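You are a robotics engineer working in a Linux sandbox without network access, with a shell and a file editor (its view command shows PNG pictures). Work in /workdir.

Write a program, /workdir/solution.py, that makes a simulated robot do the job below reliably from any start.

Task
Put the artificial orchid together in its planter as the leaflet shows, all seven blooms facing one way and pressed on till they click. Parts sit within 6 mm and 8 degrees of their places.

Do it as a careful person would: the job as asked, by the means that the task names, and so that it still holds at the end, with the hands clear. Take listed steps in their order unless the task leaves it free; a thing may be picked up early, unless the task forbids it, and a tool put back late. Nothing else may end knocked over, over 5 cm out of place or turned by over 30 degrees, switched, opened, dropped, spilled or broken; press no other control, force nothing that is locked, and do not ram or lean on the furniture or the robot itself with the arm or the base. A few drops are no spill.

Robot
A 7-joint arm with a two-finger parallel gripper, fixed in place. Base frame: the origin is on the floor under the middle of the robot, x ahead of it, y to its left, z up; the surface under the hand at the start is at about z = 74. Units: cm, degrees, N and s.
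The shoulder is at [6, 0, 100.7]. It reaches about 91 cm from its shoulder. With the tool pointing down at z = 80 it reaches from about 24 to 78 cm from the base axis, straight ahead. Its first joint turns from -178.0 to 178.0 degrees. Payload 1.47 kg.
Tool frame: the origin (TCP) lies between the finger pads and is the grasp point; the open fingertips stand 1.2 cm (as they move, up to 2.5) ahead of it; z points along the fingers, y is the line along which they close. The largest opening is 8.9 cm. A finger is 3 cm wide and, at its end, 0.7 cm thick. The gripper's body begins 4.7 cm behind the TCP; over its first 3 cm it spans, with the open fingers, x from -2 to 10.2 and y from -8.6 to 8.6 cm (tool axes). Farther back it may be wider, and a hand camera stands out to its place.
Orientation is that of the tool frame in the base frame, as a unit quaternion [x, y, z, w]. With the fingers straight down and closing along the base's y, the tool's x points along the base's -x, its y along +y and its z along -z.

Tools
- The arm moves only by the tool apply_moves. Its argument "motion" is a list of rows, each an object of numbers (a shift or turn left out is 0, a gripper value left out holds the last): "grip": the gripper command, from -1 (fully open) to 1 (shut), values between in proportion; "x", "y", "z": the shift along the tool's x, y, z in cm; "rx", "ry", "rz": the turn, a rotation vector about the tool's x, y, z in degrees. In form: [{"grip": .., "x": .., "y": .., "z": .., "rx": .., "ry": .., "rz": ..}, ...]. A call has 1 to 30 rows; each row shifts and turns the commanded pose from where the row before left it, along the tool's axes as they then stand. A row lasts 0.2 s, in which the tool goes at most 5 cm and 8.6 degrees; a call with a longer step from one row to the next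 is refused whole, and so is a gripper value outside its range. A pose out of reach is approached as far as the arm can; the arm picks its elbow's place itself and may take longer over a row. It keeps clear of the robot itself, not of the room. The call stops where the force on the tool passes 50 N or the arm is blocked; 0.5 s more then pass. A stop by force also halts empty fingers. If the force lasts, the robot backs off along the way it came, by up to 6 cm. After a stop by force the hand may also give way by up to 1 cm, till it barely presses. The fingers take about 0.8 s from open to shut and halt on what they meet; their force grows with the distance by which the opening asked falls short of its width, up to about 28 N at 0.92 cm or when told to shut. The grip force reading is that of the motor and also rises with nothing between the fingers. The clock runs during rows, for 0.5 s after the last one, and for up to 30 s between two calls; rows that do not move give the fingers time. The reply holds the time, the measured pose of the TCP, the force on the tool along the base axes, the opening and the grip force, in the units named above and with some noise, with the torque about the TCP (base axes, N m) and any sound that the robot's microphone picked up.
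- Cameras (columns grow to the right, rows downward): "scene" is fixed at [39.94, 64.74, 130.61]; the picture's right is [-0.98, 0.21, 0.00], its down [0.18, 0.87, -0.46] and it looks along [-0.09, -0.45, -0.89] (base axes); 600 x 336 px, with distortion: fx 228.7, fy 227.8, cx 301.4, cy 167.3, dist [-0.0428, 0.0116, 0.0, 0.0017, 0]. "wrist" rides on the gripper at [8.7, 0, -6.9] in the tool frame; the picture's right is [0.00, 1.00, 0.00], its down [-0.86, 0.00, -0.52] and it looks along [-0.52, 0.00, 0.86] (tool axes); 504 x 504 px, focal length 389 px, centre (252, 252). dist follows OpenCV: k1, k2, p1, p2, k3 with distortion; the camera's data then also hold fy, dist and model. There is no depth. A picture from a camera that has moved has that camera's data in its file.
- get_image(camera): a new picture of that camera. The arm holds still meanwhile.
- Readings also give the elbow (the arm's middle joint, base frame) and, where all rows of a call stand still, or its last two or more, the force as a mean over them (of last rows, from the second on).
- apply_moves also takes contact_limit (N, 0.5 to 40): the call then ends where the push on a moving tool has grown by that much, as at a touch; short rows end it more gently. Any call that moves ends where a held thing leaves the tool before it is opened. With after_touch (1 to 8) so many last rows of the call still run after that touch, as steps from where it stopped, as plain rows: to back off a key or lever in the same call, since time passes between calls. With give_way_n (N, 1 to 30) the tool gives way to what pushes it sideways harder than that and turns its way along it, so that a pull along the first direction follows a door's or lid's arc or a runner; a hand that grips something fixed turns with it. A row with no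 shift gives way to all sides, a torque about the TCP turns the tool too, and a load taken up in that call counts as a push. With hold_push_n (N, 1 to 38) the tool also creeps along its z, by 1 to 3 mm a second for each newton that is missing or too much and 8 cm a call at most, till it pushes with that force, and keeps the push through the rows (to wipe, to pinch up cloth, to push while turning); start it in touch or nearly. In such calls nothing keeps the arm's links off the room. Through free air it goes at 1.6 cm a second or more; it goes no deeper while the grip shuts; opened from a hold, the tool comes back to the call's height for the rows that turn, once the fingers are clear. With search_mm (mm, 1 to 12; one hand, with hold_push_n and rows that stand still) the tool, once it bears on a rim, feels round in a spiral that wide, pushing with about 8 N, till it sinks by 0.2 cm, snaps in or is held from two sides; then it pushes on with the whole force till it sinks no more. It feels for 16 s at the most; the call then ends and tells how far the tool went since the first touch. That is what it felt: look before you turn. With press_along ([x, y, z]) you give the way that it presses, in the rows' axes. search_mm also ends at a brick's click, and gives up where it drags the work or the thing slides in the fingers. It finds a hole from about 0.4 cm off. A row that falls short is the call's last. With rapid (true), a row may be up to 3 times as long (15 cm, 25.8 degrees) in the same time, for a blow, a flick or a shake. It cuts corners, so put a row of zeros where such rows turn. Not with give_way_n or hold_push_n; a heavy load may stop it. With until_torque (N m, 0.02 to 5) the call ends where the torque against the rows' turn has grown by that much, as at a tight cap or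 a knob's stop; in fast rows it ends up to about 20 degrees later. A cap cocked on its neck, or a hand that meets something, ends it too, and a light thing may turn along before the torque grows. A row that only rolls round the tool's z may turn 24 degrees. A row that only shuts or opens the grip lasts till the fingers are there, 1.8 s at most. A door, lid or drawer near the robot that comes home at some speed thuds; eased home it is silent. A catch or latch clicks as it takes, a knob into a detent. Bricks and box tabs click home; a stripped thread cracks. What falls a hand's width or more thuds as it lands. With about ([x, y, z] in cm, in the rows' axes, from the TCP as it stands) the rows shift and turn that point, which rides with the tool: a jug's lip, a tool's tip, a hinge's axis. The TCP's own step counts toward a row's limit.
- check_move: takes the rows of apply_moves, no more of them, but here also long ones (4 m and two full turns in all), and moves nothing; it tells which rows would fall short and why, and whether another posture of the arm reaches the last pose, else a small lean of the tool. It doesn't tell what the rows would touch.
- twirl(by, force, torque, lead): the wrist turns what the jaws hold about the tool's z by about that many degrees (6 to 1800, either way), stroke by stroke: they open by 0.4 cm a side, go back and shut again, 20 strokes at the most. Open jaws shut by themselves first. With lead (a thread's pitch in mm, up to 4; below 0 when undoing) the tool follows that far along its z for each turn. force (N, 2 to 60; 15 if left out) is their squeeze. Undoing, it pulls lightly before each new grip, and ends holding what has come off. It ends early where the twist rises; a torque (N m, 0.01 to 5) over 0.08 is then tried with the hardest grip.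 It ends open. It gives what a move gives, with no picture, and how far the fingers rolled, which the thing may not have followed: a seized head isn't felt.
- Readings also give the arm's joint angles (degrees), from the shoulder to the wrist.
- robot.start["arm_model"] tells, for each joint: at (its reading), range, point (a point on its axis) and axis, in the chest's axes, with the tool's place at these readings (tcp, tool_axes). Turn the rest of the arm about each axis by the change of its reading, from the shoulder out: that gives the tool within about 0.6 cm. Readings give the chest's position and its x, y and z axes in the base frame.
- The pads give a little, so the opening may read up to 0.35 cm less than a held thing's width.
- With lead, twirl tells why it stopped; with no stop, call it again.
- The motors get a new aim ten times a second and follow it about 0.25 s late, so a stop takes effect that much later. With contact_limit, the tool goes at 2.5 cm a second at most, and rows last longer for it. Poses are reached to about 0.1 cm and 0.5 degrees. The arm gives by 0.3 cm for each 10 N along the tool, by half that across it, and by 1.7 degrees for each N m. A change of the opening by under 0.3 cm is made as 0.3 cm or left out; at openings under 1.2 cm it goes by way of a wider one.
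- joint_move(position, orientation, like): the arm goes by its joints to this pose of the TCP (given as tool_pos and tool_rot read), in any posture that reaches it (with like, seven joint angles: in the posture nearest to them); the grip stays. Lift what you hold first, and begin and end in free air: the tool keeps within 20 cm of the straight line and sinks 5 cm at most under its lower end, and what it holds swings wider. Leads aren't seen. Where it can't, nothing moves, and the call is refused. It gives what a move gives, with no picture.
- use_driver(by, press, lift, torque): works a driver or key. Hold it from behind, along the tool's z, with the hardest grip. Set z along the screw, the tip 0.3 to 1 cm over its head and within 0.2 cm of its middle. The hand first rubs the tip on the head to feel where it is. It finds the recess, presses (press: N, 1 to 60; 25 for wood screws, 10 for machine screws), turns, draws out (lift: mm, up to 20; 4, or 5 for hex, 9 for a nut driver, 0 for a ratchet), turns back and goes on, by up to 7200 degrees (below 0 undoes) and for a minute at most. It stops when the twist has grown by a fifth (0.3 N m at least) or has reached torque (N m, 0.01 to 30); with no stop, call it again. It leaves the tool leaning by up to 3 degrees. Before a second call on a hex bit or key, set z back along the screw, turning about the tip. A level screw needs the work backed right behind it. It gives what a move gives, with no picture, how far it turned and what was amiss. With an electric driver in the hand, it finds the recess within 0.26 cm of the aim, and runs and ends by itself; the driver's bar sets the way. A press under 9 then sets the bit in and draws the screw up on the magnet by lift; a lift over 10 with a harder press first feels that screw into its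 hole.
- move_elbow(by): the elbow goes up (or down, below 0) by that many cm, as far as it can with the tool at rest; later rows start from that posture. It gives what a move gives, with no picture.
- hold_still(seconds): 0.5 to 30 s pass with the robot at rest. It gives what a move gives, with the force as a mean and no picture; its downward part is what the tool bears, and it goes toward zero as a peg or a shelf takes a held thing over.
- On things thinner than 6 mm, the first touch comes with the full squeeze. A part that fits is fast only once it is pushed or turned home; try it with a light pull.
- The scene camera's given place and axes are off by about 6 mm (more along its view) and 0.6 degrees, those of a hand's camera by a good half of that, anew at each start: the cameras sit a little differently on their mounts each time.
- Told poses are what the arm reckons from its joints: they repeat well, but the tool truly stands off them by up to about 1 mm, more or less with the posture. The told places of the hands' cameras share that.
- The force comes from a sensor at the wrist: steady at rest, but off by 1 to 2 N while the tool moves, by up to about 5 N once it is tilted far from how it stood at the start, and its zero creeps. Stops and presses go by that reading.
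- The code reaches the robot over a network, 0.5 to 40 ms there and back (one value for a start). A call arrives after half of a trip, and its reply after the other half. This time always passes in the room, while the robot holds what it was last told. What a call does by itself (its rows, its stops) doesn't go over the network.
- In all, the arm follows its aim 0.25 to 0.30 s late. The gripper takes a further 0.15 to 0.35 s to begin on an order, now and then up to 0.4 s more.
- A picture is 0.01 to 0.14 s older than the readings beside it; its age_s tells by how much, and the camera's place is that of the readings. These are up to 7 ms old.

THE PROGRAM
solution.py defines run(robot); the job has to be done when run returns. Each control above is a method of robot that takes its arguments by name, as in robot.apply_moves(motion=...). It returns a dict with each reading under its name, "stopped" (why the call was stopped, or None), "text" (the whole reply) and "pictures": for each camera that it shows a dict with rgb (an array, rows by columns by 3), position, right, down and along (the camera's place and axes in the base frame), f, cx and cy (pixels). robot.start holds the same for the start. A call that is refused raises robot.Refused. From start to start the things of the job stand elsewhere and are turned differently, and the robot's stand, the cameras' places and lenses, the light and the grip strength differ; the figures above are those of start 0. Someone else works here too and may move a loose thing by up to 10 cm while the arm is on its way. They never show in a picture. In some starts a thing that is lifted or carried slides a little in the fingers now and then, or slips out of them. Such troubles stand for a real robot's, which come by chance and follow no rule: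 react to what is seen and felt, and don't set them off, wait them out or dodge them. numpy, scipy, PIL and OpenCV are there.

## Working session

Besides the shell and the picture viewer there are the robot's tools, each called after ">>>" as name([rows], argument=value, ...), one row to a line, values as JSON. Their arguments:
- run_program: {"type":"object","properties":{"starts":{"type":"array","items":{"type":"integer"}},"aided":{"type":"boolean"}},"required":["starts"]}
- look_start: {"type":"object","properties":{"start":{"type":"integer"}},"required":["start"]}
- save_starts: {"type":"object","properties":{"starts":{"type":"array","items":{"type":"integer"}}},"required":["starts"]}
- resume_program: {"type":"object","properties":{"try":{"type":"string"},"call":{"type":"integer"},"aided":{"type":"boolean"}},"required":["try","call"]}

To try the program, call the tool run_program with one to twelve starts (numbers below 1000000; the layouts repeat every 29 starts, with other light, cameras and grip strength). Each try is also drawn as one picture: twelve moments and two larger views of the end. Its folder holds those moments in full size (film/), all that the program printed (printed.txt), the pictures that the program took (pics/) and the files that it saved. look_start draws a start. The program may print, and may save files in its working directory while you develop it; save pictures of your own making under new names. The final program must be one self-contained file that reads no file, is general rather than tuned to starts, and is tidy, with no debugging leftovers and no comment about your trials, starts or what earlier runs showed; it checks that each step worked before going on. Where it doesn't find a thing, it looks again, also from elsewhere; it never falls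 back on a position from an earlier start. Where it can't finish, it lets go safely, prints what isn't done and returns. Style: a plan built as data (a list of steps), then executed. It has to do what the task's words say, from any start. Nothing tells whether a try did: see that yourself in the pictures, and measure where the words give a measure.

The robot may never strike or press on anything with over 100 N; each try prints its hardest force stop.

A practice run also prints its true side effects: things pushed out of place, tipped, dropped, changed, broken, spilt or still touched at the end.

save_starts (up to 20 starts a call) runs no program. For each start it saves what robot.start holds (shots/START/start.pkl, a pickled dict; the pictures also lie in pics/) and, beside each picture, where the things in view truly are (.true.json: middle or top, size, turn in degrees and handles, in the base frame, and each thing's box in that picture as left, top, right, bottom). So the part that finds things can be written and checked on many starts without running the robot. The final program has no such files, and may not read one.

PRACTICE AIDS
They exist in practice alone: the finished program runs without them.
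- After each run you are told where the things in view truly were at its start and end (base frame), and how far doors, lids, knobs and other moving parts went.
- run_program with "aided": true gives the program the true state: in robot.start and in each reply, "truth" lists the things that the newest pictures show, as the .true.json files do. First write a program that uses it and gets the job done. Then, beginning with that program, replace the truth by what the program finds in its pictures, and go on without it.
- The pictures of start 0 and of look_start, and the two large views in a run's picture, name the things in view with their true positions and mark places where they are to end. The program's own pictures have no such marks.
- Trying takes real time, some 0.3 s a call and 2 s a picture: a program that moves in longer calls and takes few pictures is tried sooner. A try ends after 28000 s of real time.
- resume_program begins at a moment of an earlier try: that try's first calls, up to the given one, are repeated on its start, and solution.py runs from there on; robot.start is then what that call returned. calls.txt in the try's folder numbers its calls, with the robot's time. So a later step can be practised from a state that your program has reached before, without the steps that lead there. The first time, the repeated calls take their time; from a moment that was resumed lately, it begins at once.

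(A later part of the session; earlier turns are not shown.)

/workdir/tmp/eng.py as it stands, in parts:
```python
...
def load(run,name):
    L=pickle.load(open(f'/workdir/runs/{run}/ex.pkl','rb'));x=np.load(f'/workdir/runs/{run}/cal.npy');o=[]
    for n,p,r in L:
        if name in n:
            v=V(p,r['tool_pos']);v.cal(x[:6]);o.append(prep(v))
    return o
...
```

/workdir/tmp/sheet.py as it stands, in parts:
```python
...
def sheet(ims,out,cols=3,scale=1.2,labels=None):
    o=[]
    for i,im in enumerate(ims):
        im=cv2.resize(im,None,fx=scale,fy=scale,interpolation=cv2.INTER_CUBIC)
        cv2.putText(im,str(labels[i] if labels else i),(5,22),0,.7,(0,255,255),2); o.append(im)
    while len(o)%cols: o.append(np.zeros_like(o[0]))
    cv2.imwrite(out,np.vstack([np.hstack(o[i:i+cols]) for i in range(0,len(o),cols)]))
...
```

```bash
cd /workdir; cat tmp/eng.py; cat tmp/cal.py; cat tmp/leaf.py; cat src/ex5.py
```

```text
exec(open('/workdir/src/base.py').read());exec(open('/workdir/src/kin.py').read())
import pickle,sys
sys.path.insert(0,'/workdir/tmp')
from sheet import *
from scipy.optimize import least_squares
from scipy import ndimage
def small(v):
    return pose(Rot.from_rotvec(np.radians(v[3:6])).as_matrix(), v[:3])
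def ortho(R):
    u,_,vt=np.linalg.svd(R);return u@vt
CAM0=pose(ortho(np.array([[0, 1, 0], [-0.856, 0, -0.517], [-0.517, 0, 0.856]]).T), [8.68, 0, -6.93])
class V:
    def __init__(s,p,tool_pos=None):
        s.rgb=p['rgb'];s.img=s.rgb.astype('f4');s.f=p['f'];s.c=np.array([p['cx'],p['cy']])
        s.P0=pose(ortho(np.array([p['right'],p['down'],p['along']]).T),p['position'])
        s.Pc=s.P0.copy()
        if tool_pos is not None:
            T=s.P0@inv(CAM0);T[:3,3]=tool_pos;s.P0=T@CAM0
        s.P=s.P0
    def cal(s,d):
        s.P=s.P0@small(d)
        if len(d)>6: s.f=389.4+d[6]
    def proj(s,X):
        Y=(X-s.P[:3,3])@s.P[:3,:3];return s.f*Y[...,:2]/Y[...,2:]+s.c-0.5
    def ray(s,uv):
        uv=np.asarray(uv,float);d=np.concatenate([(uv+0.5-s.c)/s.f,np.ones(uv.shape[:-1]+(1,))],-1);return d@s.P[:3,:3].T
    def onz(s,uv,z):
        d=s.ray(uv);return s.P[:3,3]+d*((z-s.P[2,3])/d[...,2:])
def app(T,X): return X@T[:3,:3].T+T[:3,3]
def sample(im,uv):
    return cv2.remap(im,uv[...,0].astype('f4'),uv[...,1].astype('f4'),cv2.INTER_LINEAR,borderMode=cv2.BORDER_REPLICATE)
def step_edges(feat,uv,n,reach):
    """strongest fall of feat along n"""
    t=np.arange(-reach-2,reach+2.01,0.5)
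    prof=sample(feat,uv[:,None]+n[:,None]*t[None,:,None])
    g=-ndimage.gaussian_filter1d(prof,1.6,axis=1,order=1,mode='nearest')*2
    k=np.argmax(g[:,4:-4],1)+4;i=np.arange(len(k))
    a,b,c=g[i,k-1],g[i,k],g[i,k+1]
    off=t[k]+0.5*np.clip(0.5*(a-c)/(a-2*b+c-1e-9),-1,1)
    ok=(b>=a)&(b>=c)&(uv.min(1)>reach+2)&(uv.max(1)<501-reach)
    return off,b*ok
def finger_mask():
    m=np.zeros((504,504),'u1')
    cv2.fillPoly(m,[np.array([[0,400],[40,305],[100,305],[125,400],[85,504],[0,504]]),np.array([[504,400],[464,305],[404,305],[379,400],[419,504],[504,504]])],1)
    return m
FM=finger_mask()
def square(cx,cy,hx,hy,n=5,frac=.7):
    t=np.linspace(-frac,frac,n);P=[];N=[]
    for sx in (1,-1):
        P+=[(cx+sx*hx,cy+k*hy,0) for k in t];N+=[(sx,0,0)]*n
        P+=[(cx+k*hx,cy+sx*hy,0) for k in t];N+=[(0,sx,0)]*n
    return np.array(P),np.array(N,float)
def img_normal(v,X,N,up=(0,0,1)):
    uv=v.proj(X);tn=v.proj(X+0.05*np.cross(N,up))-uv;n=np.stack([tn[:,1],-tn[:,0]],1);n/=np.linalg.norm(n,axis=1,keepdims=True)
    n*=np.sign(dots(n,v.proj(X+0.05*N)-uv))[:,None];return uv,n
def show(v,uvs,g=.7,cols=((0,0,255),(255,0,0),(0,255,255)),S=2):
    im=cv2.resize(((v.rgb[:,:,::-1]/255.)**g*255).astype('u1'),None,fx=S,fy=S,interpolation=cv2.INTER_CUBIC)
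    for uv,c in zip(uvs,cols):
        for p in uv: cv2.circle(im,(int((p[0]+.5)*S),int((p[1]+.5)*S)),1,c,-1)
    return im

def prep(v,gain=None):
    b=cv2.GaussianBlur(v.img,(0,0),1.5)
    if gain is None:
        ch=np.log(b[...,[0,2]]+3)-np.log(b[...,1:2]+3)
        ok=(np.abs(ch).max(2)<.22)&(FM==0)&(b[...,1]>25)&(b[...,1]<235)
        med=np.median(ch[ok],0);gain=np.array([np.exp(-med[0]),1,np.exp(-med[1])],'f4')
    w=cv2.GaussianBlur(v.img*gain,(0,0),.7);R,G,B=w.transpose(2,0,1)
    v.green=np.minimum(2*G-R-B,3*(G-R))/(R+G+B+30)
    v.pink=(np.minimum(R,B)-G)/(R+G+B+30)
    v.pg=np.clip((v.green-.04)/.06,0,1)
    return v
def outline(v,X,pieces,gap=3.0):
    uv=v.proj(X).astype('f4');I=[];J=[];hulls=[]
    for p in pieces:
        h=p[cv2.convexHull(uv[p],returnPoints=False)[:,0]];hulls.append(h);I.append(h);J.append(np.roll(h,-1))
    I=np.concatenate(I);J=np.concatenate(J)
    m=np.zeros((1008,1008),'u1')
    for h in hulls: cv2.fillConvexPoly(m,np.round((uv[h]*2+.5)*16).astype('i4'),1,cv2.LINE_8,4)
    e=uv[J]-uv[I];ln=np.linalg.norm(e,axis=1)+1e-9
    cum=np.r_[0,np.cumsum(ln)];s=np.arange(gap/2,cum[-1],gap);k=np.searchsorted(cum,s)-1;t=(s-cum[k])/ln[k]
    I,J=I[k],J[k];n=np.stack([e[k,1],-e[k,0]],1)/ln[k,None];p=uv[I]+t[:,None]*e[k]
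    q=np.round((p+1.0*n)*2+.5).astype(int);q2=np.round((p+2.5*n)*2+.5).astype(int)
    ok=(p.min(1)>4)&(p.max(1)<499);q=np.clip(q,0,1007);q2=np.clip(q2,0,1007)
    ok&=(m[q[:,1],q[:,0]]==0)&(m[q2[:,1],q2[:,0]]==0)
    return I[ok],J[ok],t[ok],p[ok],n[ok]
def class_edges(v,prob,uv,n,reach):
    t=np.arange(-reach-3,reach+3.01,0.5);pts=uv[:,None]+n[:,None]*t[None,:,None]
    P=sample(prob,pts);C=sample(v.img,pts)
    g=np.linalg.norm(ndimage.gaussian_filter1d(C,1.4,axis=1,order=1,mode='nearest')*2,axis=2)
    inside=np.maximum(P[:,2:-10],P[:,4:-8]);outside=1-np.minimum(P[:,10:-2],P[:,11:-1])
    gm=g[:,6:-6];peak=(gm>=g[:,5:-7])&(gm>=g[:,7:-5])
    score=inside*outside*peak*gm/(gm+6)*(1-.3*np.abs(t[6:-6])/reach)
    k=np.argmax(score,1);i=np.arange(len(k));w=score[i,k];k+=6
    a,b,c=g[i,k-1],g[i,k],g[i,k+1]
    return t[k]+0.5*np.clip(0.5*(a-c)/(a-2*b+c-1e-9),-1,1),w
def ring(r,z,n=16,c=(0,0)):
    a=np.arange(n)*2*np.pi/n;return np.stack([c[0]+r*np.cos(a),c[1]+r*np.sin(a),np.full(n,z)],1)
def join(parts):
    X=np.concatenate(parts);o=np.cumsum([0]+[len(p) for p in parts]);return X,[np.arange(o[i],o[i+1]) for i in range(len(parts))]
def fitshape(groups,build,s0,poses,prior,reaches=(12,8,5,3,2,2),sig_pose=None,occl=None,prob='pg',verbose=True):
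    """groups: list of list of views, one pose each"""
    s=np.array(s0,float);poses=[p.copy() for p in poses];ns=len(s)
    for reach in reaches:
        X,pieces=build(s);obs=[]
        for gi,(views,T) in enumerate(zip(groups,poses)):
            for v in views:
                W=app(T,X);I,J,t,p,n=outline(v,W,pieces)
                off,w=class_edges(v,getattr(v,prob),p,n,reach)
                ok=(w>.25)&(sample(FM,p[None])[0]==0)
                if occl is not None: ok&=occl(v,W[I]*(1-t[:,None])+W[J]*t[:,None],gi)
                obs.append((gi,v,I[ok],J[ok],t[ok,None],(p+n*off[:,None])[ok],n[ok]))
        def res(y,split=False):
            X,_=build(y[:ns]);W=[app(T@small(y[ns+6*i:ns+6*i+6]),X) for i,T in enumerate(poses)]
            r=[dots(v.proj(W[gi][I]*(1-t)+W[gi][J]*t)-b,n) for gi,v,I,J,t,b,n in obs]
            if split: return r
            return np.concatenate(r+[prior(y[:ns],[T@small(y[ns+6*i:ns+6*i+6]) for i,T in enumerate(poses)]),y[ns:]*.05])
        y=least_squares(res,np.r_[s,np.zeros(6*len(poses))],loss='cauchy',f_scale=max(.5,reach/4),max_nfev=12,x_scale=np.r_[np.full(ns,.1),np.tile([.1,.1,.1,1,1,1],len(poses))]).x
        r=np.concatenate(res(y,True))
        s=y[:ns];poses=[T@small(y[ns+6*i:ns+6*i+6]) for i,T in enumerate(poses)]
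        if verbose: print(reach,len(r),'med',np.round(np.median(np.abs(r)),2),'p90',np.round(np.percentile(np.abs(r),90),2))
    return s,poses,obs
def load(run,name):
    L=pickle.load(open(f'/workdir/runs/{run}/ex.pkl','rb'));x=np.load(f'/workdir/runs/{run}/cal.npy');o=[]
    for n,p,r in L:
        if name in n:
            v=V(p,r['tool_pos']);v.cal(x[:6]);o.append(prep(v))
    return o
def rectify(v,o,ex,ey,xr,yr,S=25,step=1,g=.7):
    xx,yy=np.meshgrid(np.arange(xr[0]*S,xr[1]*S)/S,np.arange(yr[1]*S,yr[0]*S,-1)/S)
    uv=v.proj(np.array(o)+xx[...,None]*np.array(ex)+yy[...,None]*np.array(ey))
    im=cv2.remap(v.rgb[:,:,::-1].copy(),uv[...,0].astype('f4'),uv[...,1].astype('f4'),cv2.INTER_CUBIC);im=((im/255.)**g*255).astype('u1')
    for x in np.arange(math.ceil(xr[0]),xr[1],step):
        for y in np.arange(math.ceil(yr[0]),yr[1],step): cv2.circle(im,(int((x-xr[0])*S),int((yr[1]-y)*S)),1,(0,0,255),-1)
    for x in np.arange(math.ceil(xr[0]),xr[1],step): cv2.putText(im,f'{x:g}',(int((x-xr[0])*S)-6,im.shape[0]-4),0,.33,(0,0,255))
    for y in np.arange(math.ceil(yr[0]),yr[1],step): cv2.putText(im,f'{y:g}',(0,int((yr[1]-y)*S)+4),0,.33,(0,0,255))
    return im
exec(open('/workdir/tmp/eng.py').read())
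def sockets(g):
    a,b,c=g[:3];return [(a,0),(-a,0),(b,0),(-b,0),(0,c),(0,-c)]
def moss_model(g):
    P=[];N=[];S=[]
    for x,y in sockets(g):
        for h,sg in ((g[3],1),(g[4],-1)):
            p,n=square(x,y,h,h);P.append(p);N.append(n);S+=[sg]*len(p)
    return np.concatenate(P),np.concatenate(N),np.array(S)
def blobs(v):
    r=cv2.GaussianBlur(v.img[...,0],(0,0),1)
    m=(r>0.6*np.percentile(r,99.8)).astype('u1')
    out=[]
    for th in (.5,.6,.7):
        cs,h=cv2.findContours((r>th*np.percentile(r,99.8)).astype('u1'),cv2.RETR_CCOMP,cv2.CHAIN_APPROX_NONE)
        for c,hh in zip(cs,h[0]):
            if hh[3]>=0 and 40<cv2.contourArea(c)<900 and cv2.contourArea(cs[hh[3]])<6*cv2.contourArea(c): out.append(c[:,0].mean(0))
    return np.array(out)
def calib(views,x0,free_geo=True,free_f=False,verbose=True):
    g0=np.array([6.3,2.9,1.35,.7,.37])
    x=np.r_[np.zeros(7),x0,g0]
    def M(x): return pose(rot([0,0,1],x[10]),x[7:10])
    def setc(x):
        for v in views: v.cal(x[:7])
    # blobs first
    B=[blobs(v) for v in views]
    for it in range(3):
        setc(x);obs=[]
        for v,b in zip(views,B):
            if not len(b): continue
            uv=v.proj(app(M(x),np.array([(a,c,0) for a,c in sockets(x[11:])])))
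            d=np.linalg.norm(b[:,None]-uv[None],axis=2);k=d.argmin(1);ok=d.min(1)<20
            obs.append((v,k[ok],b[ok]))
        def res(y):
            setc(y);S=app(M(y),np.array([(a,c,0) for a,c in sockets(y[11:])]))
            return np.concatenate([(v.proj(S[k])-b).ravel() for v,k,b in obs]+[y[:6],y[6:7]*100,y[14:]-g0[3:]])
        x=least_squares(res,x,loss='soft_l1').x
    for reach in (4,2,2):
        setc(x);obs=[]
        P,N,S=moss_model(x[11:]);T=M(x)
        for v in views:
            uv,n=img_normal(v,app(T,P),N@T[:3,:3].T);n*=S[:,None]
            off,w=step_edges(v.img[...,0],uv,n,reach)
            ok=(w>8)&(sample(FM,uv[None])[0]==0)
            obs.append((v,np.flatnonzero(ok),(uv+n*off[:,None])[ok],n[ok]))
        def res(y,split=False):
            setc(y);X=app(M(y),moss_model(y[11:])[0])
            r=[dots(v.proj(X[k])-b,n) for v,k,b,n in obs]
            if split: return r
            return np.concatenate(r+[y[:6]*.3,y[6:7]*(0.01 if free_f else 100)])
        x=least_squares(res,x,loss='soft_l1',f_scale=.5).x
    if verbose:
        print('cam',np.round(x[:7],3),'moss',np.round(x[7:11],3),'geo',np.round(x[11:],3))
        print('rms',[ (len(r),round(float(np.std(r)),2)) for r in res(x,True)])
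    return x
if __name__=='__main__':
  for run,x0 in (('007_start6',[32.8,9.2,78,-97]),('007_start12',[26.3,-36.1,78,-105])):
    L=pickle.load(open(f'/workdir/runs/{run}/ex.pkl','rb'))
    for mode in (0,1):
        views=[V(p,r['tool_pos'] if mode else None) for n,p,r in L if n=='moss']
        x=calib(views,x0)
    calib(views,x0,free_f=True)
    calib(views[::2],x0);calib(views[1::2],x0)
    print(np.round([ (v.Pc[:3,3]-v.P0[:3,3]) for v in views],2))
    np.save(f'/workdir/runs/{run}/cal.npy',x)
__name__='x'
exec(open('/workdir/tmp/cal.py').read())
from scipy.interpolate import CubicSpline
NS=14
def leaf(s):
    peg,pl,cr,ch,cr2,ch2=s[:6]
    B=np.array([[s[6],2.4],s[7:9],s[9:11],s[11:13],s[13:15]])
    u=np.linspace(0,1,NS+1);k=np.arange(5)
    bern=lambda u:np.array([1,4,6,4,1])*u[:,None]**k*(1-u[:,None])**(4-k)
    c=bern(u)@B;tn=bern(u+1e-4)@B-bern(u-1e-4)@B;tn/=np.linalg.norm(tn,axis=1,keepdims=True);nn=np.stack([-tn[:,1],tn[:,0]],1)
    hw=CubicSpline([0,.1,.25,.45,.65,.8,.92,1],s[15:23])(u)
    f1,f2,th,the=s[23:27]
    def P(i,y,h): p=c[i]+nn[i]*h;return [p[0],y,p[1]]
    parts=[np.array([[a*peg,b*peg,z] for a in(1,-1) for b in (1,-1) for z in (0,-pl)]),np.concatenate([ring(cr,0),ring(cr,ch),ring(cr2,ch2)])]
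    for i in range(NS):
        for sd in (1,-1):
            parts.append(np.array([P(j,sd*hw[j]*a,hw[j]*f+e*t) for j in (i,i+1) for a,f,t in ((0,0,th),(.5,f2,(th+the)/2),(1,f1,the)) for e in (1,-1)]))
    return join(parts)
def load(run,name):
    L=pickle.load(open(f'/workdir/runs/{run}/ex.pkl','rb'));x=np.load(f'/workdir/runs/{run}/cal.npy');o=[]
    for n,p,r in L:
        if name in n:
            v=V(p,r['tool_pos']);v.cal(x[:6]);o.append(prep(v))
    return o
def lie(c,yaw,side,kind):
    R=rot([0,0,1],yaw)@rot([1,0,0],side*80);return pose(R,np.array(c)-R@np.array([6 if kind=='long' else 4,0,2.2]))
def stand(c,yaw,kind):
    R=rot([0,0,1],yaw)@rot([0,1,0],2);T=pose(R,np.array(c)-R@np.array([6 if kind=='long' else 4,0,1.9]));T[2,3]=77;return T
def iou_init(views,X,pieces,cands):
    best=None
    for T in cands:
        sc=0
        for v in views:
            m=np.zeros((504,504),'u1');uv=v.proj(app(T,X)).astype('i4')
            for p in pieces: cv2.fillConvexPoly(m,cv2.convexHull(uv[p]),1)
            sc+=(v.pg*m).sum()/(m.sum()+1)
        if best is None or sc>best[0]: best=(sc,T)
    return best[1]
S0={'long':[.35,2,.65,2.0,.5,2.45,0, .2,5.2, 5,7.5, 10,6, 12.6,3, .45,1.1,1.9,2.5,2.2,1.6,.8,.2, .3,.12,.15,.1],
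    'short':[.35,2,.65,2.0,.5,2.45,0, 0,5.2, 3.5,7.5, 7,6.2, 8.6,3.5, .45,.9,1.6,2.1,1.9,1.3,.7,.2, .3,.12,.15,.1]}
data={'long':[('007_start6',[47.7,34.2,78.7],81),('007_start12',[43.4,-6.7,75.3],27)],
      'short':[('007_start12',[37.1,8.1,78.8],87),('007_start6',[28.3,43.3,75.2],104),('007_start6',[31.3,19.9,75.2],-152),('007_start12',[24.2,-19.4,75.2],113)]}
out={}
for kind in ('long','short'):
    groups=[];poses=[];s0=np.array(S0[kind]);X,pieces=leaf(s0)
    for run,c,yaw in data[kind]:
        vs=load(run,str(c));groups.append(vs)
        poses.append(stand(c,yaw,kind) if c[2]>78 else iou_init(vs,X,pieces,[lie(c,yaw,sd,kind) for sd in (1,-1)]))
    def occl(v,W,gi):
        if gi==0: return W[:,2]>77.0
        return np.ones(len(W),bool)
    s,poses,obs=fitshape(groups,leaf,s0,poses,lambda s,P:np.r_[(s-s0)*30,(P[0][2,3]-77)*20],reaches=(25,15),occl=occl)
    s,poses,obs=fitshape(groups,leaf,s,poses,lambda s,P:np.r_[(s-s0)*1,(P[0][2,3]-77)*20],reaches=(15,10,6,4,3,2,2),occl=occl)
    print(kind,np.round(s,3).tolist());X,pieces=leaf(s);print(X.min(0),X.max(0),X.max(0)-X.min(0))
    for T in poses: print(np.round(T[:3].ravel(),3).tolist(), 'minz',app(T,X)[:,2].min().round(2))
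    ims=[show(v,[outline(v,app(poses[gi],X),pieces)[3],b])[160:848,160:848] for gi,v,I,J,t,b,n in obs]
    sheet(ims[:15:2]+ims[15::3][:4],f'/workdir/tmp/{kind}.png',4,.68)
    out[kind]=(s,poses)
pickle.dump(out,open('/workdir/tmp/leaf.pkl','wb'))
import pickle, time
def best_q(T, near):
    q = postures(T, 2.0)
    if not len(q): return None
    F = link_frames(q)
    margin = np.minimum(q - LIMITS[:, 0], LIMITS[:, 1] - q).min(1)
    cost = -F[:, 3, 2, 3] + 0.05 * np.abs(q - near).sum(1) + np.maximum(0, 20 - margin)
    return q[np.argmin(cost)]
def run(robot):
    a = Arm(robot)
    log=[]
    tr = robot.start['truth']
    def shot(tgt, dist, az, tilt, name, roll=0, off=(0,0), hi=108):
        d = np.array([math.sin(math.radians(tilt))*math.cos(math.radians(az)), math.sin(math.radians(tilt))*math.sin(math.radians(az)), math.cos(math.radians(tilt))])
        up = np.array([math.cos(math.radians(az+roll)), math.sin(math.radians(az+roll)), 0])
        T = look_pose(np.array(tgt)+dist*d, tgt, up)
        T = T@CAM@pose(rot([0,1,0],off[0])@rot([1,0,0],off[1]),[0,0,0])@inv(CAM)
        q = best_q(T, np.array(a.r['joint angles']))
        if q is None: print('no ik'); return
        try:
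            if np.abs(q-np.array(a.r['joint angles'])).max()>40:
                U = tool_of(a.r); U[2,3]=max(U[2,3],hi); a.go(U)
                U = T.copy(); U[2,3]=max(U[2,3],hi); qq=best_q(U,q)
                if qq is not None: a.joint(U,qq)
            r = a.joint(T, q)
        except robot.Refused as e:
            print('refused', e); return
        a.r = r = robot.hold_still(seconds=0.5)
        p = robot.get_image(camera='wrist')['pictures']['wrist']
        log.append((name,p,{k:v for k,v in r.items() if k not in ('pictures','truth')}))
    m=[32.8,9.2,78]
    for az,tilt,dist,off in [(0,20,22,(0,18)),(0,20,26,(0,-12)),(90,25,24,(15,15)),(90,25,24,(-15,-10)),(170,25,30,(15,-15)),(170,25,17,(0,0)),(-90,25,24,(15,-12)),(-90,25,24,(-15,15))]:
        shot(m,dist,az,tilt,'moss',off=off,hi=95)
    for az,tilt,dist in [(-120,30,24),(150,25,24),(60,25,24),(170,0,26)]:
        shot([47.6,7.5,81],dist,az,tilt,'planter',hi=95)
    for az,tilt,dist in [(170,70,27),(170,85,26),(135,65,27),(-150,65,27),(150,35,28),(100,55,30)]:
        shot([53,-19.5,88],dist,az,tilt,'spike')
    for az,tilt,dist in [(180,62,15),(140,55,15),(100,55,16),(90,30,16),(180,10,17),(45,45,17),(0,30,17)]:
        shot([32.3,-14.9,78.7],dist,az,tilt,'bloom',hi=104)
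    pickle.dump(log,open('ex.pkl','wb'))
```

```bash
cd /workdir; cat tmp/sheet.py; cat tmp/tab.py; python tmp/tab.py | head -80; ls runs/008_start6 runs/008_start6/*/ | head -60; cat shots/6/pics/000_scene.true.json | head -60
```

```text
import cv2,numpy as np,pickle,sys
def sheet(ims,out,cols=3,scale=1.2,labels=None):
    o=[]
    for i,im in enumerate(ims):
        im=cv2.resize(im,None,fx=scale,fy=scale,interpolation=cv2.INTER_CUBIC)
        cv2.putText(im,str(labels[i] if labels else i),(5,22),0,.7,(0,255,255),2); o.append(im)
    while len(o)%cols: o.append(np.zeros_like(o[0]))
    cv2.imwrite(out,np.vstack([np.hstack(o[i:i+cols]) for i in range(0,len(o),cols)]))
def bright(im,g=1.6):
    return np.clip(im.astype(float)*g,0,255).astype(np.uint8)
import json,numpy as np
for s in range(31):
    T={}
    for c in ('scene','wrist'):
        for t in json.load(open(f'shots/{s}/pics/000_{c}.true.json'))['things']:
            T[(t['name'],tuple(t['centre']))]=t
    print('--',s, len(T))
    nb=0
    o=[]
    for k,t in T.items():
        if t['name']=='orchid bloom':
            nb+=1
            if nb>1: continue
        o.append(f"{t['name'].replace('flower ','').replace('orchid ','').replace('stone ','')}:{t['centre']} y{t['yaw']:.0f} t{t['tilt']}")
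    print('; '.join(o))
-- 0 16
planter:[36.8, 47.9, 77.5] y-55 t0; moss block:[27.6, 41.7, 76.0] y-45 t0; long leaf:[19.9, 76.7, 75.3] y-176 t75; long leaf:[37.0, 71.6, 75.3] y-9 t75; short leaf:[16.7, 42.8, 75.2] y-24 t78; short leaf:[1.7, 69.0, 75.2] y-111 t78; short spike:[61.4, 37.7, 82.7] y-45 t2; tall spike:[65.2, 41.9, 86.7] y-45 t2; bloom:[51.9, 37.8, 78.5] y-47 t4; bloom peg block:[56.3, 27.9, 75.9] y-47 t0
-- 1 16
planter:[46.6, 48.7, 77.5] y163 t0; moss block:[32.7, 38.4, 76.0] y-71 t0; long leaf:[30.5, 69.6, 78.7] y129 t2; long leaf:[24.8, 64.9, 78.7] y129 t2; short leaf:[20.3, 58.7, 78.8] y129 t2; short leaf:[10.2, 54.0, 75.2] y-78 t78; short spike:[69.7, 29.2, 82.7] y-48 t2; tall spike:[73.7, 33.2, 86.7] y-48 t2; bloom:[54.8, 28.7, 78.5] y-61 t4; bloom peg block:[56.7, 18.0, 75.9] y-61 t0
-- 2 16
planter:[42.3, 46.6, 77.5] y-48 t0; moss block:[27.9, 41.3, 76.0] y-11 t0; long leaf:[54.8, 53.6, 75.3] y-46 t75; long leaf:[26.7, 72.3, 78.7] y136 t2; short leaf:[4.0, 58.3, 75.2] y51 t78; short leaf:[5.3, 50.7, 75.2] y6 t78; short spike:[68.7, 26.5, 82.7] y-61 t2; tall spike:[73.4, 29.4, 86.7] y-61 t2; bloom:[49.9, 27.1, 78.5] y-44 t4; bloom peg block:[54.9, 17.6, 75.9] y-44 t0
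-- 3 16
planter:[46.4, 48.3, 77.5] y135 t0; moss block:[49.7, 28.2, 76.0] y-131 t0; long leaf:[37.1, 66.7, 76.9] y-159 t13; long leaf:[51.0, 57.9, 75.3] y-35 t75; short leaf:[16.7, 63.0, 75.2] y155 t78; short leaf:[28.7, 42.2, 75.2] y128 t78; short spike:[76.8, 23.5, 82.7] y-50 t2; tall spike:[80.9, 27.3, 86.7] y-50 t2; bloom:[58.8, 22.4, 78.5] y-35 t4; leaf block:[31.1, 58.7, 75.5] y-45 t0
-- 4 16
planter:[29.5, 45.7, 77.5] y-33 t0; moss block:[30.1, 22.2, 76.0] y-24 t0; long leaf:[5.8, 68.4, 75.3] y-91 t75; long leaf:[15.3, 77.5, 78.7] y138 t2; short leaf:[32.2, 59.3, 75.2] y64 t78; short leaf:[10.8, 45.6, 75.2] y46 t78; short spike:[55.8, 31.8, 82.7] y-49 t2; tall spike:[59.8, 35.6, 86.7] y-49 t2; bloom:[41.7, 34.4, 78.5] y-44 t4; bloom peg block:[46.6, 24.8, 75.9] y-44 t0
-- 5 16
planter:[59.4, 0.8, 77.5] y84 t0; moss block:[39.1, -5.7, 76.0] y45 t0; long leaf:[59.6, 23.6, 78.7] y90 t2; long leaf:[80.1, 18.0, 78.6] y2 t167; short leaf:[46.6, 22.8, 76.9] y-55 t19; short leaf:[45.1, 6.6, 78.1] y-112 t142; short spike:[59.7, -36.2, 82.7] y-86 t2; tall spike:[65.2, -35.5, 86.7] y-86 t2; bloom:[51.2, -27.6, 78.5] y-94 t4; leaf block:[48.5, 19.5, 75.5] y-90 t0
-- 6 16
planter:[47.6, 7.5, 77.5] y62 t0; moss block:[32.8, 9.2, 76.0] y-97 t0; long leaf:[67.8, 32.7, 75.3] y-12 t75; long leaf:[47.7, 34.2, 78.7] y81 t2; short leaf:[28.3, 43.3, 75.2] y104 t78; short leaf:[31.3, 19.9, 75.2] y-152 t78; short spike:[50.1, -19.2, 82.7] y-101 t2; tall spike:[55.7, -19.9, 86.7] y-101 t2; bloom:[38.8, -11.5, 78.5] y-90 t4; bloom peg block:[35.3, -21.7, 75.9] y-90 t0
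-- 7 16
planter:[42.7, 40.6, 77.5] y-44 t0; moss block:[44.3, 9.3, 76.0] y-53 t0; long leaf:[26.4, 75.3, 75.3] y-147 t75; long leaf:[25.2, 55.7, 78.7] y118 t2; short leaf:[4.6, 41.3, 74.9] y148 t74; short leaf:[45.7, 69.9, 78.2] y-10 t156; short spike:[66.0, 18.9, 82.7] y-43 t2; tall spike:[69.6, 23.2, 86.7] y-43 t2; bloom:[52.9, 22.9, 78.5] y-46 t4; leaf block:[23.8, 50.3, 75.5] y-62 t0
-- 8 15
planter:[51.6, 46.3, 77.5] y142 t0; moss block:[24.7, 37.3, 76.0] y-37 t0; long leaf:[43.1, 61.2, 75.3] y-144 t75; long leaf:[35.0, 55.6, 75.3] y71 t75; short leaf:[25.7, 47.9, 75.2] y-127 t78; short leaf:[12.0, 59.6, 75.2] y-37 t78; short spike:[68.5, 22.6, 82.7] y-47 t2; tall spike:[72.4, 26.6, 86.7] y-47 t2; bloom:[48.6, 25.8, 78.5] y-41 t4
-- 9 16
planter:[38.9, 33.2, 77.5] y45 t0; moss block:[51.6, 7.7, 76.0] y116 t0; long leaf:[33.0, 68.4, 75.4] y20 t26; long leaf:[53.2, 49.2, 75.3] y-23 t75; short leaf:[9.7, 51.6, 75.2] y-14 t78; short leaf:[28.8, 40.0, 75.2] y130 t78; short spike:[68.3, 26.1, 82.7] y-54 t2; tall spike:[72.7, 29.7, 86.7] y-54 t2; bloom:[53.3, 28.6, 78.5] y-41 t4; bloom peg block:[58.8, 19.3, 75.9] y-41 t0
-- 10 16
planter:[46.2, 53.9, 77.5] y157 t0; moss block:[29.6, 34.0, 76.0] y-56 t0; long leaf:[27.4, 80.5, 75.3] y-100 t75; long leaf:[12.6, 40.5, 74.9] y138 t69; short leaf:[41.3, 65.4, 75.2] y-128 t78; short leaf:[28.4, 59.7, 75.2] y-154 t78; short spike:[65.5, 28.9, 82.7] y-45 t2; tall spike:[69.2, 33.0, 86.7] y-45 t2; bloom:[50.1, 32.0, 78.5] y-45 t4; bloom peg block:[54.9, 22.3, 75.9] y-45 t0
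-- 11 16
planter:[48.5, 43.8, 77.5] y-37 t0; moss block:[37.4, 34.6, 76.0] y114 t0; long leaf:[20.7, 77.0, 75.3] y102 t75; long leaf:[20.3, 60.6, 78.7] y135 t2; short leaf:[16.1, 41.3, 75.2] y-172 t78; short leaf:[12.4, 56.7, 75.2] y-107 t78; short spike:[69.2, 17.9, 82.7] y-31 t2; tall spike:[71.8, 22.8, 86.7] y-31 t2; bloom:[47.7, 25.1, 78.5] y-46 t4; bloom peg block:[52.2, 15.4, 75.9] y-46 t0
-- 12 16
planter:[47.3, -19.3, 77.5] y176 t0; moss block:[26.3, -36.1, 76.0] y-105 t0; long leaf:[43.4, -6.7, 75.3] y27 t75; long leaf:[65.2, 8.8, 75.3] y86 t75; short leaf:[37.1, 8.1, 78.8] y87 t2; short leaf:[24.2, -19.4, 75.2] y113 t78; short spike:[52.3, -45.2, 82.7] y-82 t2; tall spike:[57.8, -44.1, 86.7] y-82 t2; bloom:[45.1, -39.3, 78.5] y-90 t4; leaf block:[40.7, 5.8, 75.5] y-93 t0
-- 13 16
planter:[57.7, 3.1, 77.5] y-70 t0; moss block:[36.1, 9.5, 76.0] y124 t0; long leaf:[65.7, 39.6, 75.3] y-97 t75; long leaf:[52.2, 28.6, 78.7] y90 t2; short leaf:[37.0, -13.1, 78.2] y176 t155; short leaf:[38.5, 40.0, 75.2] y-120 t78; short spike:[54.6, -31.4, 82.7] y-95 t2; tall spike:[60.2, -31.6, 86.7] y-95 t2; bloom:[40.3, -18.5, 78.5] y-76 t4; leaf block:[48.5, 24.5, 75.5] y-90 t0
-- 14 16
planter:[43.9, 50.9, 77.5] y-45 t0; moss block:[36.1, 36.8, 76.0] y180 t0; long leaf:[39.6, 68.6, 75.3] y137 t75; long leaf:[20.6, 66.1, 78.7] y128 t2; short leaf:[53.6, 57.6, 75.2] y81 t78; short leaf:[22.3, 44.7, 75.2] y146 t78; short spike:[64.4, 32.5, 82.7] y-45 t2; tall spike:[68.1, 36.6, 86.7] y-45 t2; bloom:[49.0, 27.9, 78.5] y-30 t4; leaf block:[20.2, 60.6, 75.5] y-52 t0
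-- 15 16
planter:[57.9, 4.4, 77.5] y9 t0; moss block:[33.3, -5.2, 76.0] y97 t0; long leaf:[56.4, 37.8, 75.3] y-141 t75; long leaf:[56.9, 22.8, 78.7] y82 t2; short leaf:[32.2, 23.6, 75.2] y9 t78; short leaf:[47.7, 41.1, 78.2] y103 t157; short spike:[58.0, -21.7, 82.7] y-78 t2; tall spike:[63.4, -20.2, 86.7] y-78 t2; bloom:[47.7, -22.2, 78.5] y-91 t4; spike block:[60.3, -19.2, 75.5] y-78 t0
-- 16 16
planter:[48.1, -2.6, 77.5] y-85 t0; moss block:[32.8, 0.0, 76.0] y-94 t0; long leaf:[48.1, 10.5, 75.3] y171 t75; long leaf:[70.9, 23.1, 75.3] y164 t75; short leaf:[49.3, 37.2, 75.2] y-144 t78; short leaf:[29.5, 11.9, 75.2] y-94 t78; short spike:[52.8, -34.1, 82.7] y-84 t2; tall spike:[58.3, -33.2, 86.7] y-84 t2; bloom:[38.9, -21.3, 78.5] y-89 t4; bloom peg block:[35.6, -31.5, 75.9] y-89 t0
-- 17 16
planter:[57.2, 2.1, 77.5] y14 t0; moss block:[38.5, 3.8, 76.0] y96 t0; long leaf:[62.4, 10.2, 75.3] y-176 t75; long leaf:[57.0, 44.2, 75.3] y49 t75; short leaf:[31.0, 43.3, 75.2] y123 t78; short leaf:[48.2, 12.5, 75.2] y137 t78; short spike:[58.6, -27.1, 82.7] y-83 t2; tall spike:[64.1, -26.2, 86.7] y-83 t2; bloom:[44.4, -14.8, 78.5] y-94 t4; leaf block:[48.5, 29.5, 75.5] y-90 t0
-- 18 16
planter:[43.2, 33.8, 77.5] y-38 t0; moss block:[34.8, 21.6, 76.0] y159 t0; long leaf:[38.0, 76.8, 75.3] y-82 t75; long leaf:[13.3, 59.7, 75.3] y-89 t75; short leaf:[40.4, 52.4, 75.2] y138 t78; short leaf:[20.5, 39.0, 75.2] y-152 t78; short spike:[70.8, 14.3, 82.7] y-56 t2; tall spike:[75.3, 17.7, 86.7] y-56 t2; bloom:[53.9, 18.5, 78.5] y-41 t4; leaf block:[19.6, 53.1, 75.5] y-52 t0
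-- 19 16
planter:[46.9, 28.8, 77.5] y-43 t0; moss block:[38.8, 20.3, 76.0] y-36 t0; long leaf:[39.0, 64.4, 75.3] y159 t75; long leaf:[19.9, 51.9, 78.7] y158 t2; short leaf:[19.0, 44.3, 78.8] y158 t2; short leaf:[48.6, 42.7, 75.2] y-167 t78; short spike:[77.7, 13.8, 82.7] y-45 t2; tall spike:[81.4, 17.9, 86.7] y-45 t2; bloom:[62.3, 17.7, 78.5] y-64 t4; bloom peg block:[63.7, 7.0, 75.9] y-64 t0
-- 20 15
planter:[59.6, 41.4, 77.5] y-120 t0; moss block:[46.0, 26.4, 76.0] y94 t0; long leaf:[42.5, 57.2, 78.7] y140 t2; short leaf:[36.0, 53.3, 75.2] y-100 t78; short leaf:[26.1, 41.0, 75.2] y56 t78; short spike:[81.1, 19.8, 82.7] y-61 t2; tall spike:[85.9, 22.7, 86.7] y-61 t2; bloom:[63.2, 20.7, 78.5] y-51 t4; leaf block:[43.2, 51.8, 75.5] y-40 t0
-- 21 16
planter:[43.1, 38.7, 77.5] y-44 t0; moss block:[33.1, 26.8, 76.0] y-83 t0; long leaf:[38.0, 65.6, 75.3] y-23 t75; long leaf:[48.7, 52.7, 75.3] y-13 t75; short leaf:[7.1, 60.6, 75.2] y53 t78; short leaf:[22.9, 53.9, 76.8] y-84 t56; short spike:[66.0, 22.4, 82.7] y-53 t2; tall spike:[70.3, 26.0, 86.7] y-53 t2; bloom:[46.5, 16.2, 78.5] y-25 t4; bloom peg block:[54.3, 8.6, 75.9] y-25 t0
-- 22 16
planter:[47.7, 36.6, 77.5] y-140 t0; moss block:[49.0, 22.3, 76.0] y-132 t0; long leaf:[37.0, 70.6, 75.3] y-85 t75; long leaf:[43.5, 48.4, 75.3] y-147 t75; short leaf:[35.2, 24.8, 75.2] y-68 t78; short leaf:[16.2, 51.1, 75.2] y-91 t78; short spike:[70.7, 15.8, 82.7] y-41 t2; tall spike:[74.1, 20.2, 86.7] y-41 t2; bloom:[58.0, 16.9, 78.5] y-47 t4; leaf block:[23.7, 48.9, 75.5] y-47 t0
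-- 23 16
planter:[44.0, 39.4, 77.5] y-134 t0; moss block:[23.6, 32.8, 76.0] y-11 t0; long leaf:[22.3, 75.0, 75.3] y-156 t75; long leaf:[37.1, 53.3, 75.3] y-155 t75; short leaf:[4.6, 44.6, 75.2] y31 t78; short leaf:[20.0, 51.9, 75.2] y-150 t78; short spike:[67.1, 23.4, 82.7] y-36 t2; tall spike:[70.2, 28.1, 86.7] y-36 t2; bloom:[45.3, 27.9, 78.5] y-41 t4; bloom peg block:[50.7, 18.6, 75.9] y-41 t0
-- 24 16
planter:[55.5, 1.1, 77.5] y18 t0; moss block:[34.3, 2.3, 76.0] y-60 t0; long leaf:[63.8, 16.2, 75.3] y48 t75; long leaf:[53.2, 38.8, 75.3] y-176 t75; short leaf:[51.1, 21.4, 75.2] y9 t78; short leaf:[40.7, 18.2, 75.2] y130 t78; short spike:[55.7, -26.7, 82.7] y-99 t2; tall spike:[61.2, -27.3, 86.7] y-99 t2; bloom:[44.9, -14.4, 78.5] y-93 t4; bloom peg block:[40.8, -24.4, 75.9] y-93 t0
-- 25 16
planter:[46.6, 3.9, 77.5] y-93 t0; moss block:[31.1, 4.0, 76.0] y-158 t0; long leaf:[62.1, 10.1, 76.5] y-95 t90; long leaf:[47.2, 33.6, 78.7] y90 t2; short leaf:[37.8, 42.0, 75.2] y-120 t78; short leaf:[59.8, 30.4, 75.2] y117 t78; short spike:[54.4, -26.0, 82.7] y-92 t2; tall spike:[59.9, -25.9, 86.7] y-92 t2; bloom:[34.7, -12.9, 78.5] y-75 t4; bloom peg block:[34.0, -23.7, 75.9] y-75 t0
-- 26 15
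planter:[54.3, 3.3, 77.5] y67 t0; moss block:[35.3, 4.5, 76.0] y177 t0; long leaf:[31.3, 23.3, 75.3] y-156 t75; long leaf:[60.1, 37.4, 78.7] y92 t2; short leaf:[44.3, 18.8, 75.2] y115 t78; short leaf:[41.9, 37.0, 75.2] y91 t48; short spike:[53.7, -25.4, 82.7] y-89 t2; tall spike:[59.3, -24.9, 86.7] y-89 t2; bloom:[44.0, -12.9, 78.5] y-95 t4
-- 27 16
planter:[54.0, 41.3, 77.5] y72 t0; moss block:[44.5, 24.4, 76.0] y138 t0; long leaf:[41.4, 63.0, 75.3] y-145 t75; long leaf:[34.7, 42.1, 75.3] y-126 t75; short leaf:[11.6, 47.4, 73.9] y107 t60; short leaf:[15.8, 65.7, 75.2] y29 t78; short spike:[77.8, 24.2, 82.7] y-30 t2; tall spike:[80.3, 29.2, 86.7] y-30 t2; bloom:[60.6, 29.2, 78.5] y-46 t4; bloom peg block:[65.2, 19.4, 75.9] y-46 t0
-- 28 16
planter:[38.5, 47.9, 77.5] y111 t0; moss block:[34.8, 31.6, 76.0] y142 t0; long leaf:[36.0, 76.8, 75.3] y146 t75; long leaf:[21.8, 65.0, 78.7] y129 t2; short leaf:[17.3, 58.8, 78.8] y129 t2; short leaf:[17.0, 49.7, 75.2] y171 t78; short spike:[65.9, 28.5, 82.7] y-46 t2; tall spike:[69.7, 32.6, 86.7] y-46 t2; bloom:[54.0, 25.1, 78.5] y-61 t4; leaf block:[21.5, 59.5, 75.5] y-51 t0
-- 29 16
planter:[36.8, 47.9, 77.5] y-55 t0; moss block:[27.6, 41.7, 76.0] y-45 t0; long leaf:[19.9, 76.7, 75.3] y-176 t75; long leaf:[37.0, 71.6, 75.3] y-9 t75; short leaf:[16.7, 42.8, 75.2] y-24 t78; short leaf:[1.7, 69.0, 75.2] y-111 t78; short spike:[61.4, 37.7, 82.7] y-45 t2; tall spike:[65.1, 41.9, 86.7] y-45 t2; bloom:[51.9, 37.8, 78.5] y-47 t4; bloom peg block:[56.2, 27.9, 75.9] y-47 t0
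-- 30 16
planter:[46.6, 48.7, 77.5] y163 t0; moss block:[32.7, 38.4, 76.0] y-71 t0; long leaf:[30.5, 69.6, 78.7] y129 t2; long leaf:[24.8, 64.9, 78.7] y129 t2; short leaf:[20.3, 58.7, 78.8] y129 t2; short leaf:[10.2, 54.0, 75.2] y-78 t78; short spike:[69.7, 29.2, 82.7] y-48 t2; tall spike:[73.7, 33.2, 86.7] y-48 t2; bloom:[54.8, 28.7, 78.5] y-61 t4; bloom peg block:[56.7, 18.0, 75.9] y-61 t0
runs/008_start6:
cal.npy
calls.txt
ex.pkl
film
film.png
pics
printed.txt
solution.py

runs/008_start6/film/:
00_0s.png
01_11s.png
02_23s.png
03_34s.png
04_49s.png
05_62s.png
06_74s.png
07_91s.png
08_103s.png
09_115s.png
10_129s.png
11_138s.png

runs/008_start6/pics/:
000_scene.json
000_scene.png
000_wrist.json
000_wrist.png
008_wrist.json
008_wrist.png
014_wrist.json
014_wrist.png
017_wrist.json
017_wrist.png
023_wrist.json
023_wrist.png
026_wrist.json
026_wrist.png
033_wrist.json
033_wrist.png
039_wrist.json
039_wrist.png
042_wrist.json
042_wrist.png
048_wrist.json
048_wrist.png
054_wrist.json
054_wrist.png
060_wrist.json
060_wrist.png
066_wrist.json
066_wrist.png
072_wrist.json
072_wrist.png
078_wrist.json
078_wrist.png
084_wrist.json
084_wrist.png
090_wrist.json
{"time_s": 0.0, "things": [{"name": "stone planter", "centre": [47.6, 7.5, 77.5], "size": [20.0, 8.8, 7.0], "yaw": 62.0, "tilt": 0, "foot_top_z": [74.0, 81.0], "box": [371, 210, 429, 253]}, {"name": "moss block", "centre": [32.8, 9.2, 76.0], "size": [17.0, 5.6, 4.0], "yaw": -97.0, "tilt": 0, "foot_top_z": [74.0, 78.0], "box": [383, 256, 440, 280]}, {"name": "long leaf", "centre": [67.8, 32.7, 75.3], "size": [13.3, 5.0, 8.7], "yaw": -12.0, "tilt": 75, "foot_top_z": [71.6, 79.0], "box": [322, 190, 341, 212]}, {"name": "long leaf", "centre": [47.7, 34.2, 78.7], "size": [13.3, 5.0, 8.7], "yaw": 81.0, "tilt": 2, "foot_top_z": [74.1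, 83.3], "box": [320, 221, 353, 238]}, {"name": "short leaf", "centre": [28.3, 43.3, 75.2], "size": [9.3, 4.2, 8.6], "yaw": 104.0, "tilt": 78, "foot_top_z": [72.1, 78.3], "box": [305, 274, 335, 299]}, {"name": "short leaf", "centre": [31.3, 19.9, 75.2], "size": [9.3, 4.2, 8.6], "yaw": -152.0, "tilt": 78, "foot_top_z": [72.3, 78.2], "box": [370, 260, 390, 291]}, {"name": "short flower spike", "centre": [50.1, -19.2, 82.7], "size": [17.1, 1.4, 16.8], "yaw": -101.0, "tilt": 2, "foot_top_z": [74.0, 91.4], "box": [443, 201, 487, 226]}, {"name": "tall flower spike", "centre": [55.7, -19.9, 86.7], "size": [19.2, 1.4, 24.6], "yaw": -101.0, "tilt": 2, "foot_top_z": [74.1, 99.4], "box": [434, 176, 492, 213]}, {"name": "orchid bloom", "centre": [38.8, -11.5, 78.5], "size": [4.8, 1.8, 4.4], "yaw": -90.0, "tilt": 4, "foot_top_z": [76.2, 80.7], "box": [451, 243, 463, 250]}, {"name": "orchid bloom", "centre": [38.8, -18.3, 78.5], "size": [4.8, 1.8, 4.4], "yaw": -90.0, "tilt": 4, "foot_top_z": [76.2, 80.7], "box": [467, 242, 480, 249]}, {"name": "orchid bloom", "centre": [38.9, -25.1, 78.5], "size": [4.8, 1.8, 4.4], "yaw": -90.0, "tilt": 4, "foot_top_z": [76.2, 80.7], "box": [483, 241, 497, 248]}, {"name": "orchid bloom", "centre": [38.9, -31.9, 78.5], "size": [4.8, 1.8, 4.4], "yaw": -90.0, "tilt": 4, "foot_top_z": [76.2, 80.7], "box": [499, 240, 513, 247]}, {"name": "orchid bloom", "centre": [32.0, -14.9, 78.5], "size": [4.8, 1.8, 4.4], "yaw": -90.0, "tilt": 4, "foot_top_z": [76.2, 80.7], "box": [471, 260, 486, 268]}, {"name": "orchid bloom", "centre": [32.1, -21.7, 78.5], "size": [4.8, 1.8, 4.4], "yaw": -90.0, "tilt": 4, "foot_top_z": [76.2, 80.7], "box": [489, 259, 504, 267]}, {"name": "orchid bloom", "centre": [32.1, -28.5, 78.5], "size": [4.8, 1.8, 4.4], "yaw": -90.0, "tilt": 4, "foot_top_z":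 [76.2, 80.7], "box": [506, 257, 521, 265]}, {"name": "bloom peg block", "centre": [35.3, -21.7, 75.9], "size": [26.0, 10.8, 3.9], "yaw": -90.0, "tilt": 0, "foot_top_z": [74.0, 77.9], "box": [441, 242, 527, 275]}]}
```

>>> look_start(start=6)

```text
time_s: 0.0
tool_pos: [36.75, -36.21, 102.33]
tool_rot: [0.0, 1.0, 0.0, 0.0]
force: [0.0, 0.0, 0.0]
wrist_torque: [0.0, 0.0, 0.0]
gripper_width: 8.88
grasp_force: 0.1
joint angles: [-47.6, -0.6, -2.0, 108.4, 0.0, 72.3, 130.3]
elbow: [9.21, -3.79, 130.11]
chest position: [-0.01, 0.02, 100.69]
chest axes: [[1.0, 0.0, 0.0], [0.0, 1.0, 0.0], [0.0, 0.0, 1.0]]
pictures: runs/009_start6/pics/000_scene.png, runs/009_start6/pics/000_wrist.png
```

View /workdir/runs/009_start6/pics/000_scene.png

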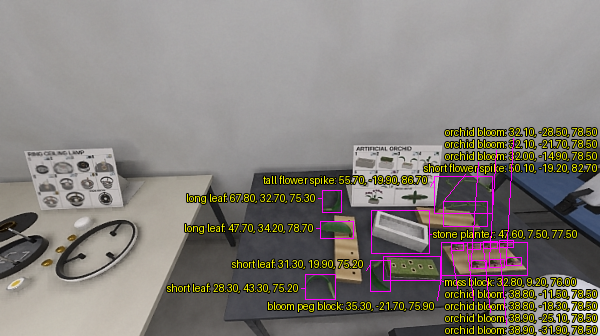

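```bash
cd /workdir; cat > tmp/t.py <<'E'
exec(open('/workdir/tmp/eng.py').read())
vs=load('008_start6','spike')
sheet([v.rgb[:,:,::-1].copy() for v in vs],'tmp/a.png',3,1.1)
vs=load('008_start6','bloom')
sheet([v.rgb[:,:,::-1].copy() for v in vs],'tmp/b.png',4,.9)
vs=load('008_start6','planter')
sheet([v.rgb[:,:,::-1].copy() for v in vs],'tmp/c.png',2,1.2)
E
python tmp/t.py
```

```text
(no output)
```

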